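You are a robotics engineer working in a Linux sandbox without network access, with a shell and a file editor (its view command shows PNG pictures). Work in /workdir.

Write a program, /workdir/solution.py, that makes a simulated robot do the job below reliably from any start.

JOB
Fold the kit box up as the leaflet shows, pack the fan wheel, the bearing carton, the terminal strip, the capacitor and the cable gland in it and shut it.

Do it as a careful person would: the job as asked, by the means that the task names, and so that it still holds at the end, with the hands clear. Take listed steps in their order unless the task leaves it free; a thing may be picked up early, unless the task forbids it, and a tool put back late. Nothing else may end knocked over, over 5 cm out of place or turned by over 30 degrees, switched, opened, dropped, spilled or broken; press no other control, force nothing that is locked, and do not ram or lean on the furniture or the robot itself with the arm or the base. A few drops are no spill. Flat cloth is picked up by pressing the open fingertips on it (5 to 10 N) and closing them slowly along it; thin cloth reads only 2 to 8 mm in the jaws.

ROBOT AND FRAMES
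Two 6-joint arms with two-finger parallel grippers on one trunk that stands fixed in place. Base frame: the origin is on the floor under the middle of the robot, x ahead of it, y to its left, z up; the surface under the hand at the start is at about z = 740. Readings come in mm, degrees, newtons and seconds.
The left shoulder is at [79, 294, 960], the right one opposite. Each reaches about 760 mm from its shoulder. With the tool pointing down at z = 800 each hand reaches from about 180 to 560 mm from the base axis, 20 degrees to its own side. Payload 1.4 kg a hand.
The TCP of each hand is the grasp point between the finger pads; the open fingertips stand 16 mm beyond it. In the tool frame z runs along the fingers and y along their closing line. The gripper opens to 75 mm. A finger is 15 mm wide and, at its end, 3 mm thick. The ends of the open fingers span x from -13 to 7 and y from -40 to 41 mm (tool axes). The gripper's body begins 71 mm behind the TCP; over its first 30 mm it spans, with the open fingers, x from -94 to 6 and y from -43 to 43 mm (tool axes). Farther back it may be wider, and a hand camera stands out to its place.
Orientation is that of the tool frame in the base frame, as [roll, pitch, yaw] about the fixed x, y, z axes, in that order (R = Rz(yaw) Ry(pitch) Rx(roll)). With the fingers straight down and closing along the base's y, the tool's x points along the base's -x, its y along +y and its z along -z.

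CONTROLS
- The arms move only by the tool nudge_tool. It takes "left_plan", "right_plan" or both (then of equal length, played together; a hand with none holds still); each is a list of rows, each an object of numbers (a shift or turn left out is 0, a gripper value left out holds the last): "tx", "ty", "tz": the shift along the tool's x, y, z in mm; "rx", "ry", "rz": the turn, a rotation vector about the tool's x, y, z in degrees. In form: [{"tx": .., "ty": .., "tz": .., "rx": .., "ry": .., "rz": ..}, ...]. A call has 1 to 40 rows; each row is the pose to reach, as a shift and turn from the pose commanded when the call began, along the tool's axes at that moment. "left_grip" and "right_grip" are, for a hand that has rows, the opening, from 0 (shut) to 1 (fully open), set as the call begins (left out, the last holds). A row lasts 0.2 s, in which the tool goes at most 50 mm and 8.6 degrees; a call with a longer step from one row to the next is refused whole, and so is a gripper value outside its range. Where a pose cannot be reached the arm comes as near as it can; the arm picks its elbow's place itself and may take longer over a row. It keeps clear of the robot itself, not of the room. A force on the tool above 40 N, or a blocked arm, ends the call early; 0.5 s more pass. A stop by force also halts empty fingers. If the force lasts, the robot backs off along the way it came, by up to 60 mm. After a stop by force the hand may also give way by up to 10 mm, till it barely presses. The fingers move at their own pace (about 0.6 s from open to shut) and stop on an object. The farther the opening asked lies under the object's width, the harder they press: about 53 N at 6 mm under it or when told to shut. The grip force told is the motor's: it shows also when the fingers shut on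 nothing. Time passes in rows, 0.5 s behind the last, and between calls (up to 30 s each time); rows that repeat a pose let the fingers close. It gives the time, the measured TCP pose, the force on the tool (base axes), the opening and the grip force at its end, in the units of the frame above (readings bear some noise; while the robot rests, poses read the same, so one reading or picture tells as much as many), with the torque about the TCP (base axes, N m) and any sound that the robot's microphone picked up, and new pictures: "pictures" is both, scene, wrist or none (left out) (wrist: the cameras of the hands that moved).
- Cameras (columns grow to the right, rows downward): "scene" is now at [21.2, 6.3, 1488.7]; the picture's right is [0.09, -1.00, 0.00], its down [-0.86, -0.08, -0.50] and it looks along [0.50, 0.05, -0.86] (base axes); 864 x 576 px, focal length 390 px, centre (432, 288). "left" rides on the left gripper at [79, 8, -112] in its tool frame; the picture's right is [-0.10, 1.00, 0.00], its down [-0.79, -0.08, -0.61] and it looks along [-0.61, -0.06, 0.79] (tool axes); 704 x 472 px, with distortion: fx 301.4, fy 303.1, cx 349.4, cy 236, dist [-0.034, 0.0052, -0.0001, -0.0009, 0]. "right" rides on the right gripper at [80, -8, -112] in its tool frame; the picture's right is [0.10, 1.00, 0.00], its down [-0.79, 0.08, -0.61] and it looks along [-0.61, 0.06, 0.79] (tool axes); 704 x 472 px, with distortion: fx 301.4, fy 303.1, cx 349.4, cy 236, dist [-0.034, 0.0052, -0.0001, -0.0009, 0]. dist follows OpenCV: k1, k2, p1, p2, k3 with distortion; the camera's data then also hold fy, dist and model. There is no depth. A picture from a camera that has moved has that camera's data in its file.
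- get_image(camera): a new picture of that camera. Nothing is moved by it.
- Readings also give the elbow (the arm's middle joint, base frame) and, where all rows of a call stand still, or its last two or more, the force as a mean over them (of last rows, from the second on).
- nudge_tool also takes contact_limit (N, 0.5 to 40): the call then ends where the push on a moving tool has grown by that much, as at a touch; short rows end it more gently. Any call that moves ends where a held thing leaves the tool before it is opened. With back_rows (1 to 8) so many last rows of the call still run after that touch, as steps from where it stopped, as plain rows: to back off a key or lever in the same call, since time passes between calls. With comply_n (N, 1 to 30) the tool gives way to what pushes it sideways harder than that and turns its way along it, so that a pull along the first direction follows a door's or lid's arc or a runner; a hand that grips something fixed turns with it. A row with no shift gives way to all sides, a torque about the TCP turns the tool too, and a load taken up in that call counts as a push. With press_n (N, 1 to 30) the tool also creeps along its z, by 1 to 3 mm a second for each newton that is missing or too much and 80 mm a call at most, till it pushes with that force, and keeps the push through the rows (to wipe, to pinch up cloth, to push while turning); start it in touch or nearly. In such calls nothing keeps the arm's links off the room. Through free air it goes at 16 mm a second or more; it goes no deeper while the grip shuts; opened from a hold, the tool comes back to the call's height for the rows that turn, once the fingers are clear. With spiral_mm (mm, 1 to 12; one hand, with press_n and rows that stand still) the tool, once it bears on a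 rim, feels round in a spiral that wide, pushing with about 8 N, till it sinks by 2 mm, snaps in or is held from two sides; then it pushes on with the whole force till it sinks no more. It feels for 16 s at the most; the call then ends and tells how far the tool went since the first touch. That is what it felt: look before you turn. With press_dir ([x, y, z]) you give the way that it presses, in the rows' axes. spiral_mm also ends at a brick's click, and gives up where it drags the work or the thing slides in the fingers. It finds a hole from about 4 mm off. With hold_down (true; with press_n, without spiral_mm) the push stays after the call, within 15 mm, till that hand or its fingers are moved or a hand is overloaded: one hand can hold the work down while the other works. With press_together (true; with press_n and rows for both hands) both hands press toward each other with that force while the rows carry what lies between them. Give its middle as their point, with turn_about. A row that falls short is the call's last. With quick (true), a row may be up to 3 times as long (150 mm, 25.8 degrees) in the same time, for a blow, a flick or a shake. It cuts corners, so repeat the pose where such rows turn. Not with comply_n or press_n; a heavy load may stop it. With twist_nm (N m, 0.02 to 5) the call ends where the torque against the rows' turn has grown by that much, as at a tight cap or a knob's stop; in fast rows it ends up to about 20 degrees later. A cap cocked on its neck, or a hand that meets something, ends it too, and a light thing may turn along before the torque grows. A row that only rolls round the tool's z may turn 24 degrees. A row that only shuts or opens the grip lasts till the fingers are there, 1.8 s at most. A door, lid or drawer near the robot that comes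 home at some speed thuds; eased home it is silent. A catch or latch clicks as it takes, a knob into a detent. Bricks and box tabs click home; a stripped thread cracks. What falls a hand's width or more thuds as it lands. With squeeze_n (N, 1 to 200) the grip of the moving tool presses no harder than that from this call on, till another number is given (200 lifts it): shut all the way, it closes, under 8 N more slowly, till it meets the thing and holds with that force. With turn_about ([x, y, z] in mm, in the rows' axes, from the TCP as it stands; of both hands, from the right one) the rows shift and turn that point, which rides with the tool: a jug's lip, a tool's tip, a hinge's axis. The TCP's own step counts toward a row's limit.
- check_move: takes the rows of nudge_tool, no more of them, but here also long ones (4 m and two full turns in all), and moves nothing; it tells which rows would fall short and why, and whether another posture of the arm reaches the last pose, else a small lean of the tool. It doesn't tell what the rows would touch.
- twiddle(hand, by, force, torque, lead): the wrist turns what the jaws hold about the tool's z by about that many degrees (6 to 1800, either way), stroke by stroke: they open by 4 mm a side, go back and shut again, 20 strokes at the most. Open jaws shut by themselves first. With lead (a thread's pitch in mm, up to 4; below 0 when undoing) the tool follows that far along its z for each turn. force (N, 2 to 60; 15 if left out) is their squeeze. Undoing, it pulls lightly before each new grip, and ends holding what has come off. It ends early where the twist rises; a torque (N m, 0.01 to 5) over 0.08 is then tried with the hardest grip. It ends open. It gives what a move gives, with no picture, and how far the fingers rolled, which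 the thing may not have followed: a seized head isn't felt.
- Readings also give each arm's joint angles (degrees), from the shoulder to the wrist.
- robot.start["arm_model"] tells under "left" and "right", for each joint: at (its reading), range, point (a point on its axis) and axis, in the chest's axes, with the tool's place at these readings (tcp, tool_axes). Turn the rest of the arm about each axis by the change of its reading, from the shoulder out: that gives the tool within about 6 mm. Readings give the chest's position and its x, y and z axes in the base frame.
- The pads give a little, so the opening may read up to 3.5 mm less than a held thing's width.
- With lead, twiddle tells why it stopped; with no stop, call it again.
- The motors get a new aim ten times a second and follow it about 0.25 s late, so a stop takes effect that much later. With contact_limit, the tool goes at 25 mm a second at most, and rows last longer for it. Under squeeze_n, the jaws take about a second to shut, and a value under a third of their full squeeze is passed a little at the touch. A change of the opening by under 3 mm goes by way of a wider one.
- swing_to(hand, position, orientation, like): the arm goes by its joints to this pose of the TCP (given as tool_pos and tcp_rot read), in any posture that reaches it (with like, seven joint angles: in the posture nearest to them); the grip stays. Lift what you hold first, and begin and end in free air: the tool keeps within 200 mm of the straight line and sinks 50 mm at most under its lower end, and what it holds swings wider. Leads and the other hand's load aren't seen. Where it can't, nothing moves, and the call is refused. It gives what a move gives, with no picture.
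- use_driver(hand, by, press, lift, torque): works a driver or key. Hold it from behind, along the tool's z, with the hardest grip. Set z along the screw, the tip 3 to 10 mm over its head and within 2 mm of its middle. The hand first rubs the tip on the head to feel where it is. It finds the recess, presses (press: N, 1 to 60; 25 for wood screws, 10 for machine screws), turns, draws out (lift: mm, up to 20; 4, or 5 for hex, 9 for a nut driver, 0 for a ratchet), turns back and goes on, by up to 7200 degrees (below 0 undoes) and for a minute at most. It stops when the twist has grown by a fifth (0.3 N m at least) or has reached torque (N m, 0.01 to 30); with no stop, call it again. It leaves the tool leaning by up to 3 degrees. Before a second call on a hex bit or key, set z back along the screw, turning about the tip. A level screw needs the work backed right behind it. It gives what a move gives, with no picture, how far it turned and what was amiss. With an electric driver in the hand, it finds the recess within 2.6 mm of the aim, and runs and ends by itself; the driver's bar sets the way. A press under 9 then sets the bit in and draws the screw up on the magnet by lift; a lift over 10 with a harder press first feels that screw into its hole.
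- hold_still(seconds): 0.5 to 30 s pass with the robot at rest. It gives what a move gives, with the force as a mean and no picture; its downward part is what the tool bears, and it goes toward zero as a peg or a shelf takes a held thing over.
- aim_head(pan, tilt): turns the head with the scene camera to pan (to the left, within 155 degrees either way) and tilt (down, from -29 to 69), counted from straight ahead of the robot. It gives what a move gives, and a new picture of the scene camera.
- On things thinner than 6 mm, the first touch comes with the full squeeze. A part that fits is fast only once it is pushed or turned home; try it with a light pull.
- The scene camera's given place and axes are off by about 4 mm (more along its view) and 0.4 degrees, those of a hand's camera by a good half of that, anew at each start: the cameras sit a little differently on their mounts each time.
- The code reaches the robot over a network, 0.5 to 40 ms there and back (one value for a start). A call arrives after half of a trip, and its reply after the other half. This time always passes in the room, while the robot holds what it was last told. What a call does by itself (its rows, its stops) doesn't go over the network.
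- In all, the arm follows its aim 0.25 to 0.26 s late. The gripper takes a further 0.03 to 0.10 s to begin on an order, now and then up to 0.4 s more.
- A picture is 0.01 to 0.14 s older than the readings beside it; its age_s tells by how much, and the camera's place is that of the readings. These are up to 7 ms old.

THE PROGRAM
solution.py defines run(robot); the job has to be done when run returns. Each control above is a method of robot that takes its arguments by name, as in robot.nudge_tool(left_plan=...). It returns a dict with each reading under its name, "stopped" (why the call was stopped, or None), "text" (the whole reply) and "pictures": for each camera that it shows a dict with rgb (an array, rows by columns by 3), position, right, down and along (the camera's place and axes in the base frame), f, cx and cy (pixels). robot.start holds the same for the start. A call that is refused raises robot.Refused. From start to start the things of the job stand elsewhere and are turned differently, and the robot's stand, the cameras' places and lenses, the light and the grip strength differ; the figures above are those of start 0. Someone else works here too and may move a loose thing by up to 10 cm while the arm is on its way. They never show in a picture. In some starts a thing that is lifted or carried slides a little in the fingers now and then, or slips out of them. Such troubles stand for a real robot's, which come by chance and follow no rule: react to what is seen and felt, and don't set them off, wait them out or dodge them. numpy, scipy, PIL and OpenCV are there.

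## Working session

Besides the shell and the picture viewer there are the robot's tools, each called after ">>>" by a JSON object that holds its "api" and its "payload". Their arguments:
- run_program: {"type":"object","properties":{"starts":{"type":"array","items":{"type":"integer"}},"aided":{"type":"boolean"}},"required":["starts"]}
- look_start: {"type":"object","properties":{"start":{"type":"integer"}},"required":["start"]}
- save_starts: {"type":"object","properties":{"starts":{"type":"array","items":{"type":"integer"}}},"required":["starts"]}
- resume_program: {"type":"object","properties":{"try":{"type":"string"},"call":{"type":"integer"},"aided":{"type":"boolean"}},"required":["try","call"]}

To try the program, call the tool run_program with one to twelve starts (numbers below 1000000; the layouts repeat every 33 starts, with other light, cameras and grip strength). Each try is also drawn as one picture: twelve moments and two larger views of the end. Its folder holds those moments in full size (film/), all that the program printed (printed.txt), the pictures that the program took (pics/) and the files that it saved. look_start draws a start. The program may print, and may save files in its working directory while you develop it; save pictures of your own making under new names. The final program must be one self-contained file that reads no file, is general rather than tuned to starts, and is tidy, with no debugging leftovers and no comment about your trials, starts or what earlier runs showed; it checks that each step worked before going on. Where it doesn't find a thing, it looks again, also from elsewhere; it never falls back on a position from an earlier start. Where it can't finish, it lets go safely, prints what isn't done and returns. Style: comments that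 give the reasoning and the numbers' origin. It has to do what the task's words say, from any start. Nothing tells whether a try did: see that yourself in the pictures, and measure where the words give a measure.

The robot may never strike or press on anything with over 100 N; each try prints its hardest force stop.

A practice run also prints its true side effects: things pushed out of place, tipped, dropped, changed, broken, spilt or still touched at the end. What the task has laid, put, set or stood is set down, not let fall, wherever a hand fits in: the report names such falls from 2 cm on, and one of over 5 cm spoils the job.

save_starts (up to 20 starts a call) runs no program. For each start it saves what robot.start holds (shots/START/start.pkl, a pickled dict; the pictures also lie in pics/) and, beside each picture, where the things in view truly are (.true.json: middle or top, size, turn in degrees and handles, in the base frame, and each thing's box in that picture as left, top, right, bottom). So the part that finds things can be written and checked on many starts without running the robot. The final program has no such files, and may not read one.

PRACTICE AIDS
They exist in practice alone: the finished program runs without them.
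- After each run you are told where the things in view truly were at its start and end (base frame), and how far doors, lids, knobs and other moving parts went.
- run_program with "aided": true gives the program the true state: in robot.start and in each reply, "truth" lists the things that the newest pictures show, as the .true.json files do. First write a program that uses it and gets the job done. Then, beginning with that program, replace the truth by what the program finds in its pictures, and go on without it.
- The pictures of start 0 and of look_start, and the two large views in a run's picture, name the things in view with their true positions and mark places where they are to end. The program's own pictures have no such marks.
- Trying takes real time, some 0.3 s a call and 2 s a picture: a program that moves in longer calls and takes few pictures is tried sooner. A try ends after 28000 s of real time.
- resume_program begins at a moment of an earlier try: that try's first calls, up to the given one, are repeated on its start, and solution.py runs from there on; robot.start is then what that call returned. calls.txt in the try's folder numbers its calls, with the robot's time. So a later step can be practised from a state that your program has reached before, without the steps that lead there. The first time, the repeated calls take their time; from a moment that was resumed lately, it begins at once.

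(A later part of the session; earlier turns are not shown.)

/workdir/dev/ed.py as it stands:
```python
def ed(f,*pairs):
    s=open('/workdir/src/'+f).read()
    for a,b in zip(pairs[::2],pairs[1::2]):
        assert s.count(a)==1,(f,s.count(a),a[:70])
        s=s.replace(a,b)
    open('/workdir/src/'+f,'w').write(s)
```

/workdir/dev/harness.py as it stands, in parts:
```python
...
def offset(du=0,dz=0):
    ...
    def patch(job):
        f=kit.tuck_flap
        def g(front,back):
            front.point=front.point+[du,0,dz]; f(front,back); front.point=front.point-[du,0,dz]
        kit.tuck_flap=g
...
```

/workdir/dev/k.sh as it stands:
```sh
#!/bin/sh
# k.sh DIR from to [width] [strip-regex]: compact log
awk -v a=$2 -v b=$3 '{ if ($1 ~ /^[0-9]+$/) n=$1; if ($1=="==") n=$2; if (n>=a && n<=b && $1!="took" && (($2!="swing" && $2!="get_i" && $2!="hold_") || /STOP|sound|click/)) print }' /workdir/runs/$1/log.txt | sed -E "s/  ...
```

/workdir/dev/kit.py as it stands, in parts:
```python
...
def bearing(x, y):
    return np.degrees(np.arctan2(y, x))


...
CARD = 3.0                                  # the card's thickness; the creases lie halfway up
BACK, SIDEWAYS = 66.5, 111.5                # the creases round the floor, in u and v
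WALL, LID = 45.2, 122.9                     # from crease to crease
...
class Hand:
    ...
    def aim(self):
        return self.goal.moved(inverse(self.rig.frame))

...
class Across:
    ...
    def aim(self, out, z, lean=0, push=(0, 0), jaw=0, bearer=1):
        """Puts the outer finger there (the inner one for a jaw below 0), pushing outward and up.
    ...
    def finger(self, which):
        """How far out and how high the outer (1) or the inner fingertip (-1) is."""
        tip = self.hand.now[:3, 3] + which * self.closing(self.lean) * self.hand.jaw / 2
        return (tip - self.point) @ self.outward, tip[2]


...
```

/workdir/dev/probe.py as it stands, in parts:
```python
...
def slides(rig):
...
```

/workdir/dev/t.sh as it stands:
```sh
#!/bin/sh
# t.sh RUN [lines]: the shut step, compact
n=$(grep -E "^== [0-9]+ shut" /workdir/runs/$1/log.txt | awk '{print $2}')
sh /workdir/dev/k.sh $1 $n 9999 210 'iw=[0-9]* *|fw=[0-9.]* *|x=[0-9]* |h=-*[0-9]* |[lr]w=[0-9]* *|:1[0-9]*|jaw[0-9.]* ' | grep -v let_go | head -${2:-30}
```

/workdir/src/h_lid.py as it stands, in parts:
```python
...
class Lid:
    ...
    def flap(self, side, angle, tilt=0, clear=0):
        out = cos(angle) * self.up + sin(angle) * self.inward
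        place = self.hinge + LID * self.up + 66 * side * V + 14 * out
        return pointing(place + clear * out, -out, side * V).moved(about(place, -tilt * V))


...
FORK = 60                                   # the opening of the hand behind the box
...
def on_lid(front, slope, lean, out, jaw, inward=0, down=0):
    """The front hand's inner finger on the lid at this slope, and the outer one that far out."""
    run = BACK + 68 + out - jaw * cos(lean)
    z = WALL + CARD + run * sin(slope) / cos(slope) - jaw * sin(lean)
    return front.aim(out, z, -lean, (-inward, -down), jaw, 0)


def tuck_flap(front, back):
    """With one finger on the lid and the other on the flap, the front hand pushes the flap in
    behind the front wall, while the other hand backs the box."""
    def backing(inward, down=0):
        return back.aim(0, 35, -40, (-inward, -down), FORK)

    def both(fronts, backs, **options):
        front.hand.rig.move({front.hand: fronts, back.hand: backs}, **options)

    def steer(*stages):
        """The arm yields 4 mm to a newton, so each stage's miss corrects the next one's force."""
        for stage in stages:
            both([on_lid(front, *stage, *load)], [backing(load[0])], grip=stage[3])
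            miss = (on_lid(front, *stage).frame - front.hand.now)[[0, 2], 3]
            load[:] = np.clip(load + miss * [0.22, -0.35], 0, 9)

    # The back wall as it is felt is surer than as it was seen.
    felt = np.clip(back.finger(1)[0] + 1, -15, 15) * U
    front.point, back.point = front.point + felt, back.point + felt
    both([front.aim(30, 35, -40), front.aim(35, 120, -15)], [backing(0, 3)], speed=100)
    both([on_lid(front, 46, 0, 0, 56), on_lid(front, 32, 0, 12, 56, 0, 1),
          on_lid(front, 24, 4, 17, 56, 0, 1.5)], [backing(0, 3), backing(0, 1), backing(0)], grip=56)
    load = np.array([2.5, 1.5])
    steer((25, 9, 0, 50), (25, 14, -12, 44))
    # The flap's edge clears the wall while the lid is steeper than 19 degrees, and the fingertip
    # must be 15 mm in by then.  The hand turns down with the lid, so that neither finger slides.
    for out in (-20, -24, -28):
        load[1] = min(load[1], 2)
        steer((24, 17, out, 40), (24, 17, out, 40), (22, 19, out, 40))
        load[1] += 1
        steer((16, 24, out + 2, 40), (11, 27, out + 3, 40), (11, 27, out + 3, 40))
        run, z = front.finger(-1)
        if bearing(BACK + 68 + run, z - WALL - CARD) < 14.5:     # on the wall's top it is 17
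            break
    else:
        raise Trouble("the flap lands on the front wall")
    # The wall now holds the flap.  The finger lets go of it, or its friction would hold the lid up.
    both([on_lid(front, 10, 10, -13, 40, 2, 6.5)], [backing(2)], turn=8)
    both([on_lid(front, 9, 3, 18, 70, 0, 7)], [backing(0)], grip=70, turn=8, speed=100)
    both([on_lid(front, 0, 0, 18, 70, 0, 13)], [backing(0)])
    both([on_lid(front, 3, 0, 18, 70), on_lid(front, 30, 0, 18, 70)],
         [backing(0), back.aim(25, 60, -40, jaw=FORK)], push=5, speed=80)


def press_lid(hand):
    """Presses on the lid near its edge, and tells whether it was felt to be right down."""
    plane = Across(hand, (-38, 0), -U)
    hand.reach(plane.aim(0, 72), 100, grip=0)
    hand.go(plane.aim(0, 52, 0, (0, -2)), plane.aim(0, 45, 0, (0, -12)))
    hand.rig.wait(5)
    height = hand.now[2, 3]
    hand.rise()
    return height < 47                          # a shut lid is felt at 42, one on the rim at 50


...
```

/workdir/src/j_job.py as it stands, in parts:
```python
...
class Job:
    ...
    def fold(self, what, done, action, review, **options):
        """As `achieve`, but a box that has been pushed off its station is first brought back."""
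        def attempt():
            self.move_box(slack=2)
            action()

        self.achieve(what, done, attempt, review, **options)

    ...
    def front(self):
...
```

```bash
cd /workdir && sh dev/t.sh 101_start32 32 | tail -n +7 | sed -E 's/\|r aim\[[^]]*\]//'; sed -n 1,200p src/f_parts.py
```

```text
407 both |l aim[-64 0 87] got[-63.3 -1 85 ] F[-1 -1 -1]  got[46.5 -0.6 53.2] F[-1 1 0] y=-22 f=57 bw=91 l=69 wt=77.7 
408 both |l aim[-50 0 82] got[-43.2 1.1 83.2] F[0 -1 -1]  got[43.4 -0 54.5] F[-1 -1 0] y=-21 f=66 bw=90 l=65 wt=77.7 
409 both |l aim[-41 0 78] got[-43.2 0.7 75.3] F[0 -1 -1]  got[45.3 0.1 54.8] F[-1 -3 0] y=-21 f=69 bw=90 wt=77.7 l=70 
410 both |l aim[-35 0 74] got[-39.7 -0.4 72.2] F[2 1 -2]  got[45.6 -1.1 54.1] F[-2 1 0] y=-21 f=77 wt=77.7 bw=88 l=74 
411 both |l aim[-35 0 74] got[-37.3 -0.4 73.7] F[3 -1 -2]  got[45.2 -0.9 54.4] F[-3 0 0] y=-21 f=81 bw=88 wt=77.7 l=74 
412 both |l aim[-36 0 71] got[-36 -0.3 72.5] F[1 -2 0]  got[45.2 -0.9 54.4] F[-3 0 0] y=-21 f=86 wt=77.7 bw=88 l=74 
413 both |l aim[-38 0 61] got[-36.2 -0.1 67.2] F[4 1 -4]  got[46 -0.8 54.3] F[-3 1 -1] y=-21 f=90 wt=78.4 bw=86 l=76 
414 both |l aim[-40 0 53] got[-36.6 -0.2 64.6] F[4 1 -8]  got[46.1 -0.6 54.1] F[-3 0 0] y=-21 f=92 wt=81.0 bw=86 l=77 heard: click, click
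415 both |l aim[-40 0 53] got[-37.7 0.1 63.2] F[3 1 -12]  got[46.3 -0.6 53.9] F[-2 1 1] y=-21 f=92 wt=81.0 bw=86 l=77 
416 both |l aim[-31 0 73] got[-36.3 0.1 67.9] rot[0 -5 0] F[0 -1 -1]  got[48 -0.6 52.6] F[-1 -1 0] y=-21 f=88 wt=81.1 bw=85 l=78 STOP stopped in row 3 (left hand): the held thing left the tool; t
  OBS (374,-16,-89) wt=80 bw=50 l=44 f=58 ag0.89  ERR x-5 y+2 h-0 rw-4
428 lower_lid |l aim[-69 0 28] got[-69.7 -0.6 29.7] F[0 1 0] y=-18 wt=81.1 bw=51 l=44
430 lower_lid  got[169.7 1.4 64.4] F[0 0 1] y=-18 wt=81.1 l=44 bw=51 f=61
431 lower_lid |l aim[-69 0 28] got[-63.7 -0.1 31.9] F[6 1 0]  got[59.3 -0.7 65.2] F[-8 -2 1] y=-20 wt=81.0 bw=91 l=46 f=61 
432 lower_lid |l aim[-69 0 28] got[-65.5 0.2 31.4] F[3 1 0]  got[44.3 -0.9 47.9] F[-3 -1 -1] y=-20 wt=81.0 bw=91 f=61 l=68 
433 both |l aim[-110 0 118] got[-109.8 -1 115.1] F[0 0 0]  got[48.4 -0.2 48.4] F[-1 0 -1] y=-20 bw=88 l=68 f=61 wt=81.0 
434 both |l aim[-64 0 87] got[-64.2 -1.1 84.4] F[0 0 0]  got[47.5 -1.2 51.4] F[-1 0 1] y=-20 f=61 bw=88 l=72 wt=81.0 
435 both |l aim[-50 0 82] got[-41.4 0.6 81 ] F[1 0 -1]  got[45.3 -1.5 52.9] F[-3 0 0] y=-18 f=65 bw=88 l=69 wt=81.0 
436 both |l aim[-41 0 78] got[-42.1 1.3 75.5] F[0 0 -1]  got[46.1 -1.4 52.9] F[0 0 0] y=-18 f=68 bw=88 l=72 wt=81.0 
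437 both |l aim[-35 0 74] got[-40.9 0.9 74 ] F[0 -2 0]  got[46 -1.4 52.9] F[-1 0 1] y=-18 f=74 bw=88 wt=81.0 l=74 
438 both |l aim[-35 0 74] got[-38.8 0.2 74.3] F[2 2 -2]  got[45.9 -1.5 53 ] F[-2 2 0] y=-18 f=76 bw=87 wt=81.0 l=74 
439 both |l aim[-36 0 71] got[-35.3 0.3 72.7] F[3 1 -2]  got[46.3 -1.6 53.3] F[-2 1 0] y=-18 f=85 bw=86 wt=81.0 l=75 
440 both |l aim[-38 0 61] got[-35.3 0.5 64.1] F[2 1 -2]  got[46.5 -1.5 53.4] F[-2 0 0] y=-18 f=92 wt=81.1 bw=86 l=79 
441 both |l aim[-40 0 53] got[-37.5 1.6 56.6] F[0 -2 -4]  got[46.5 -1.3 53.2] F[-2 0 -1] y=-18 f=92 wt=81.1 bw=86 l=83 
442 both |l aim[-40 0 53] got[-37.1 1.1 56 ] F[1 0 -5]  got[46.7 -1.4 53.1] F[-1 -2 0] y=-18 f=92 wt=81.1 bw=86 l=83 
443 both |l aim[-42 0 57] got[-36.4 1.2 51.5] F[1 -2 -4]  got[46.4 -1.4 53.3] F[0 0 1] y=-18 wt=81.1 f=90 bw=87 l=88 
# ---------------------------------------------------------------------------------- table and parts

def blurred(image, mm):
    return cv2.GaussianBlur(image.astype("float32"), (0, 0), mm / MAP_CELL)


def surroundings(image):
    """The median of a map of log colours over 90 mm, in which no part is left."""
    return cv2.medianBlur(np.clip(image * 100 + 150.5, 0, 255).astype("uint8"), 45) / 100 - 1.5


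def peaks(image, least):
    """Each local maximum of a map above a bound: its value, the cells round it and its place."""
    image = image.astype("float32")
    for row, column in np.argwhere((image > least) & (image == cv2.dilate(image, np.ones((9, 9))))):
        window = np.s_[max(row - 9, 0):row + 10, max(column - 9, 0):column + 10]
        weight = np.maximum(image[window] - image[row, column] / 2, 0)
        yield image[row, column], window, np.array([np.average(axis[window], weights=weight)
                                                    for axis in (MAP_X, MAP_Y)])


def circle_round(image, mm):
    """For each cell of a map, the values at eight points on a circle round it."""
    return np.array([np.roll(image, np.round(mm / MAP_CELL * np.array([cos(a), sin(a)])).astype(int),
                             (0, 1)) for a in range(0, 360, 45)])


def greyish(colour):
    """Whether a patch has little of the capacitor's white, the fan's black or the carton's blue."""
    light = colour.mean(2)
    return ((light > 0.22).mean() < 0.15 and (light < -1).mean() < 0.2
            and (colour[..., 2] - colour[..., 0] > 0.25).mean() < 0.15)


def distance_to(mask):
    """For each cell of the map, mm to the nearest cell of the mask."""
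    return MAP_CELL * cv2.distanceTransform((~mask).astype("uint8"), cv2.DIST_L2, 5)


class Table:
    """The table's top up to its edges and to the leaflet's foot, as the first pictures show it."""

    def __init__(self, view, box):
        smooth = blurred(np.nan_to_num(view.mapped(view.colour), nan=-2), 2.5)
        slope = np.sqrt(sum(np.gradient(smooth, axis=axis) ** 2 for axis in (0, 1)).mean(2))
        even = grown((slope < 0.012) & (abs(smooth.mean(2)) < 0.45)
                     & (abs(smooth[..., 0] - smooth[..., 2]) < 0.14), -4)
        blank = paint([cell_of(outline) for outline in box.outlines()]) > 0
        count, labels = cv2.connectedComponents(even.astype("uint8"))
        # The floor may be of the table's colour, but it does not lie beside the blank's middle.
        beside = np.bincount(labels[grown(blank, 20) & even & (abs(MAP_X - 450) < 130)],
                             minlength=count)
        bare = grown(np.isin(labels, np.nonzero(beside > 0.1 * beside.sum())[0]), 6)
        self.top = binary_fill_holes(grown(grown(bare | grown(blank, 2), 8), -8))
        # With the bays filled that parts near an edge leave, for looking and for the far edge.
        self.wide = distance_to(distance_to(self.top) > 60) > 60
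        self.wide |= (paint([np.argwhere(self.top)]) > 0) & (MAP_X < 480)
        beyond = ~self.wide & (MAP_X > 520)
        self.far = np.where(beyond, MAP_X, MAP_X.max()).min(0)

    def spare(self, points):
        """How much farther from the robot the points could lie before they meet the leaflet."""
        return (np.interp(points[:, 1], MAP_Y[0], self.far) - points[:, 0]).min()


class Part:
    """A thing to pack: its size, the hand on whose side it lies, and where it was seen last."""

    def __init__(self, name, size, is_round, berth):
        self.name, self.size, self.round = name, np.array(size, float), is_round
        self.berth = berth                  # u and v in the box, where it lies along v
        self.place, self.yaw = None, 0.0

    @property
    def radius(self):
        return self.size[0] / 2 if self.round else np.hypot(*self.size[:2]) / 2

    def corners(self, place, yaw, heights):
        angles = np.arange(0, 360, 30) if self.round else np.arange(45, 360, 90)
        flat = np.c_[cos(angles), sin(angles)] * self.size[:2] * (0.5 if self.round else 0.5 ** 0.5)
        return apply(on_table(*place[:2], yaw), [[*p, z] for p in flat for z in heights])

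    def width(self, facing):
        """Its width between the fingers of a hand with the camera towards `facing`."""
        return self.size[0 if abs(sin(facing - self.yaw)) > 0.7 else 1]

    def skin(self):
        """Points round its top edge."""
        corners = self.corners(self.place, self.yaw, self.size[2:])
        return np.concatenate(np.linspace(corners, np.roll(corners, 1, 0), 7))

    def cells(self, colour):
        """Which cells of a map have this part's colour.  The bounds lie midway to the next thing's."""
        red, green, blue = np.moveaxis(colour, 2, 0)
        light = colour.mean(2)
        if self.name == "bearing carton":
            return blue - red > 0.25
        if self.name == "terminal strip":
            redness = red - green - 0.8 * (green - blue)        # 0 on the table and on card
            return (redness > 0.08) & (red - green > 0.2) & (blurred(light, 4) > -0.9)
        if self.name == "fan wheel":
            return (light < -0.7) & (abs(red - blue) < 0.3)
        printed = grown(grown(blue - red > 0.25, 6), -6)        # the carton's white letters
        return (light - surroundings(light) > 0.15) & (red - blue < 0.3) & (light > -0.1) & ~printed

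    def find(self, view, region):
        """Looks for the part within a mask of the map and notes where it is; False if not seen."""
        searches = [self.blobs]
        if self.name == "cable gland":
            searches = [self.bores] + [self.lumps] * (self.place is not None)

        def worth(find):
            """Nobody moves a part by more than 100 mm, so a find far off must be a very good one."""
            far = self.place is not None and np.linalg.norm(find[1] - self.place) > 150
            return find[0] - 0.15 * far

        for search in searches:
            finds = [find for find in search(view, region) if worth(find) > 0.55]
            if finds:
                _, place, yaw = max(finds, key=worth)
                self.place, self.yaw = place, yaw
                return True
        return False

    def blobs(self, view, region):
        """Patches of the part's colour, with how well each has the part's outline."""
        # Only the capacitor's top stands out.  Of the others the whole outline does, and seen
        # from any side the middle of that is the middle of the part.
        heights = np.array([0.9 if self.name == "capacitor" else 0, 1]) * self.size[2]
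        colour = np.nan_to_num(view.mapped(view.colour, heights.mean()), nan=-3)
        mask = grown(grown(grown(self.cells(colour), 4), -6), 2)
        count, labels, boxes, middles = cv2.connectedComponentsWithStats(mask.astype("uint8"))
        for i in range(1, count):
            row, column = np.round(middles[i, ::-1]).astype(int)
            window = np.s_[max(row - 32, 0):row + 33, max(column - 32, 0):column + 33]
            blob, area = labels[window] == i, boxes[i, 4] * MAP_CELL ** 2 / self.size[:2].prod()
            if not (region[row, column] and 0.35 < area < 2.5 and blob.shape == (65, 65)):
                continue
            place = MAP_ORIGIN + MAP_CELL * middles[i, ::-1]
            fine = cv2.resize(blob.astype("float32"), None, fx=4, fy=4) > 0.5
            yaws, fits = np.arange(0, 1 if self.round else 180, 2.0), []
            for yaw in yaws:
                outline = view.shadow(self.corners(place, yaw, heights), heights.mean())
                shape = paint([4 * (outline - [row - 32, column - 32]) + 1.5], fine.shape) > 0
                fits.append((shape & fine).sum() / (shape | fine).sum())
            # A part has table or card all round it.
            ring = colour[window][grown(blob, 7) & ~grown(blob, 4)]
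            warm = ring[:, 0] - ring[:, 2]
            clear = ((warm > 0.3) | ((ring.mean(1) > -0.7) & (warm > -0.27))).mean()
            yield max(fits) * min(clear / 0.85, 1), place, yaws[np.argmax(fits)]

    def bores(self, view, region):
        """The gland is as grey as the table, but its bore is a dark spot in a light grey ring."""
        colour = np.nan_to_num(view.mapped(view.colour, self.size[2]), nan=-3)
        light, warm = blurred(colour.mean(2), 1.5), colour[..., 0] - colour[..., 2]
        rim = circle_round(light, 7.2).min(0)       # lines and corners have no light all round
        depth = (rim - light) * region * (abs(blurred(warm, 4)) < 0.2) * (rim > -0.75)
        for value, window, place in peaks(depth, 0.1):
            if greyish(colour[window]):
                yield 0.18 + value, place, 0.0      # bores are over 0.45 deep, other spots under 0.3

    def lumps(self, view, region):
        """Fallen on its side, the gland shows only as a grey lump near where it was last."""
        colour = np.nan_to_num(view.mapped(view.colour), nan=-3)
        odd = colour - surroundings(colour)
        odd = blurred(abs(odd.mean(2)) + 2 * abs(odd[..., 0] - odd[..., 2]), 4)
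        lump = circle_round(odd, 5).min(0) - np.sort(circle_round(odd, 27), 0)[-2]
        grey = blurred(abs(colour[..., 0] - colour[..., 2]), 3) < 0.27
        for value, window, place in peaks(lump * region * grey, 0.1):
            if greyish(colour[window]):
                yield 0.5 + min(value, 0.3) - np.linalg.norm(place - self.place) / 900, place, 0.0


def kit_parts():
    """In the order of packing.  The berths leave room for the fingers, the wings and the flap."""
    return [Part("fan wheel", (50, 50, 16), True, (2, -64)),
            Part("bearing carton", (40, 40, 17), False, (-14, -6)),
            Part("terminal strip", (45, 29, 14), False, (-19, 52)),
            Part("capacitor", (47, 28, 18), False, (29, 48)),
            Part("cable gland", (27, 27, 23), True, (35, -8))]
```

```bash
cd /workdir && python - <<'E'
import sys; sys.path.insert(0,'dev')
from ed import ed
s=open('src/h_lid.py').read()
a=s.index('    load = np.array([2.5, 1.5])'); b=s.index('def press_lid')
new='''    # The flap's edge clears the wall while the lid is steeper than 19 degrees, and the fingertip
    # must be 15 mm in by then.  The hand turns down with the lid, so that neither finger slides.
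    load = np.array([2.5, 1.5])
    steer((25, 9, 0, 50), (25, 14, -12, 44), (24, 17, -depth, 40), (24, 17, -depth, 40),
          (22, 19, -depth, 40))
    load[1] += 1
    steer((16, 24, 2 - depth, 40), (11, 27, 3 - depth, 40), (11, 27, 3 - depth, 40))
    out, z = front.finger(-1)
    tucked = bearing(BACK + 68 + out, z - WALL - CARD) < 14.5   # on the wall's top it is 17
    if tucked:
        # The wall now holds the flap.  The finger lets go, or its friction would hold the lid up.
        both([on_lid(front, 10, 10, -13, 40, 2, 6.5)], [backing(2)], turn=8)
        both([on_lid(front, 9, 3, 18, 70, 0, 7)], [backing(0)], grip=70, turn=8, speed=100)
        both([on_lid(front, 0, 0, 18, 70, 0, 13)], [backing(0)])
    both([on_lid(front, 3 if tucked else 24, 0, 18, 70), on_lid(front, 46, 0, 18, 70)],
         [backing(0), back.aim(25, 60, -40, jaw=FORK)], grip=70, push=5, speed=80)


'''
open('src/h_lid.py','w').write(s[:a]+new+s[b:])
ed('h_lid.py','''def tuck_flap(front, back):
    """With one finger on the lid and the other on the flap, the front hand pushes the flap in
    behind the front wall, while the other hand backs the box."""''','''def tuck_flap(front, back, depth):
    """With one finger on the lid and the other on the flap, the front hand pushes the flap to
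    `depth` mm behind the front wall's face and then down, while the other hand backs the box."""''')
ed('j_job.py','''            tuck_flap(front, back)

        self.fold("shutting the lid", self.lid_down, close, self.observe_shut, tries=4)''','''            tuck_flap(front, back, depths.pop(0))

        depths = [21, 24, 27, 21, 18]           # the flap goes in from 16 to about 30
        self.fold("shutting the lid", self.lid_down, close, self.observe_shut, tries=len(depths))''')
E
sed -i 's/def g(front,back):/def g(front,back,*a):/; s/f(front,back); front.point/f(front,back,*a); front.point/' dev/harness.py; sh dev/go.sh "film=()"; cp -r src src_102
```

```text
(no output)
```

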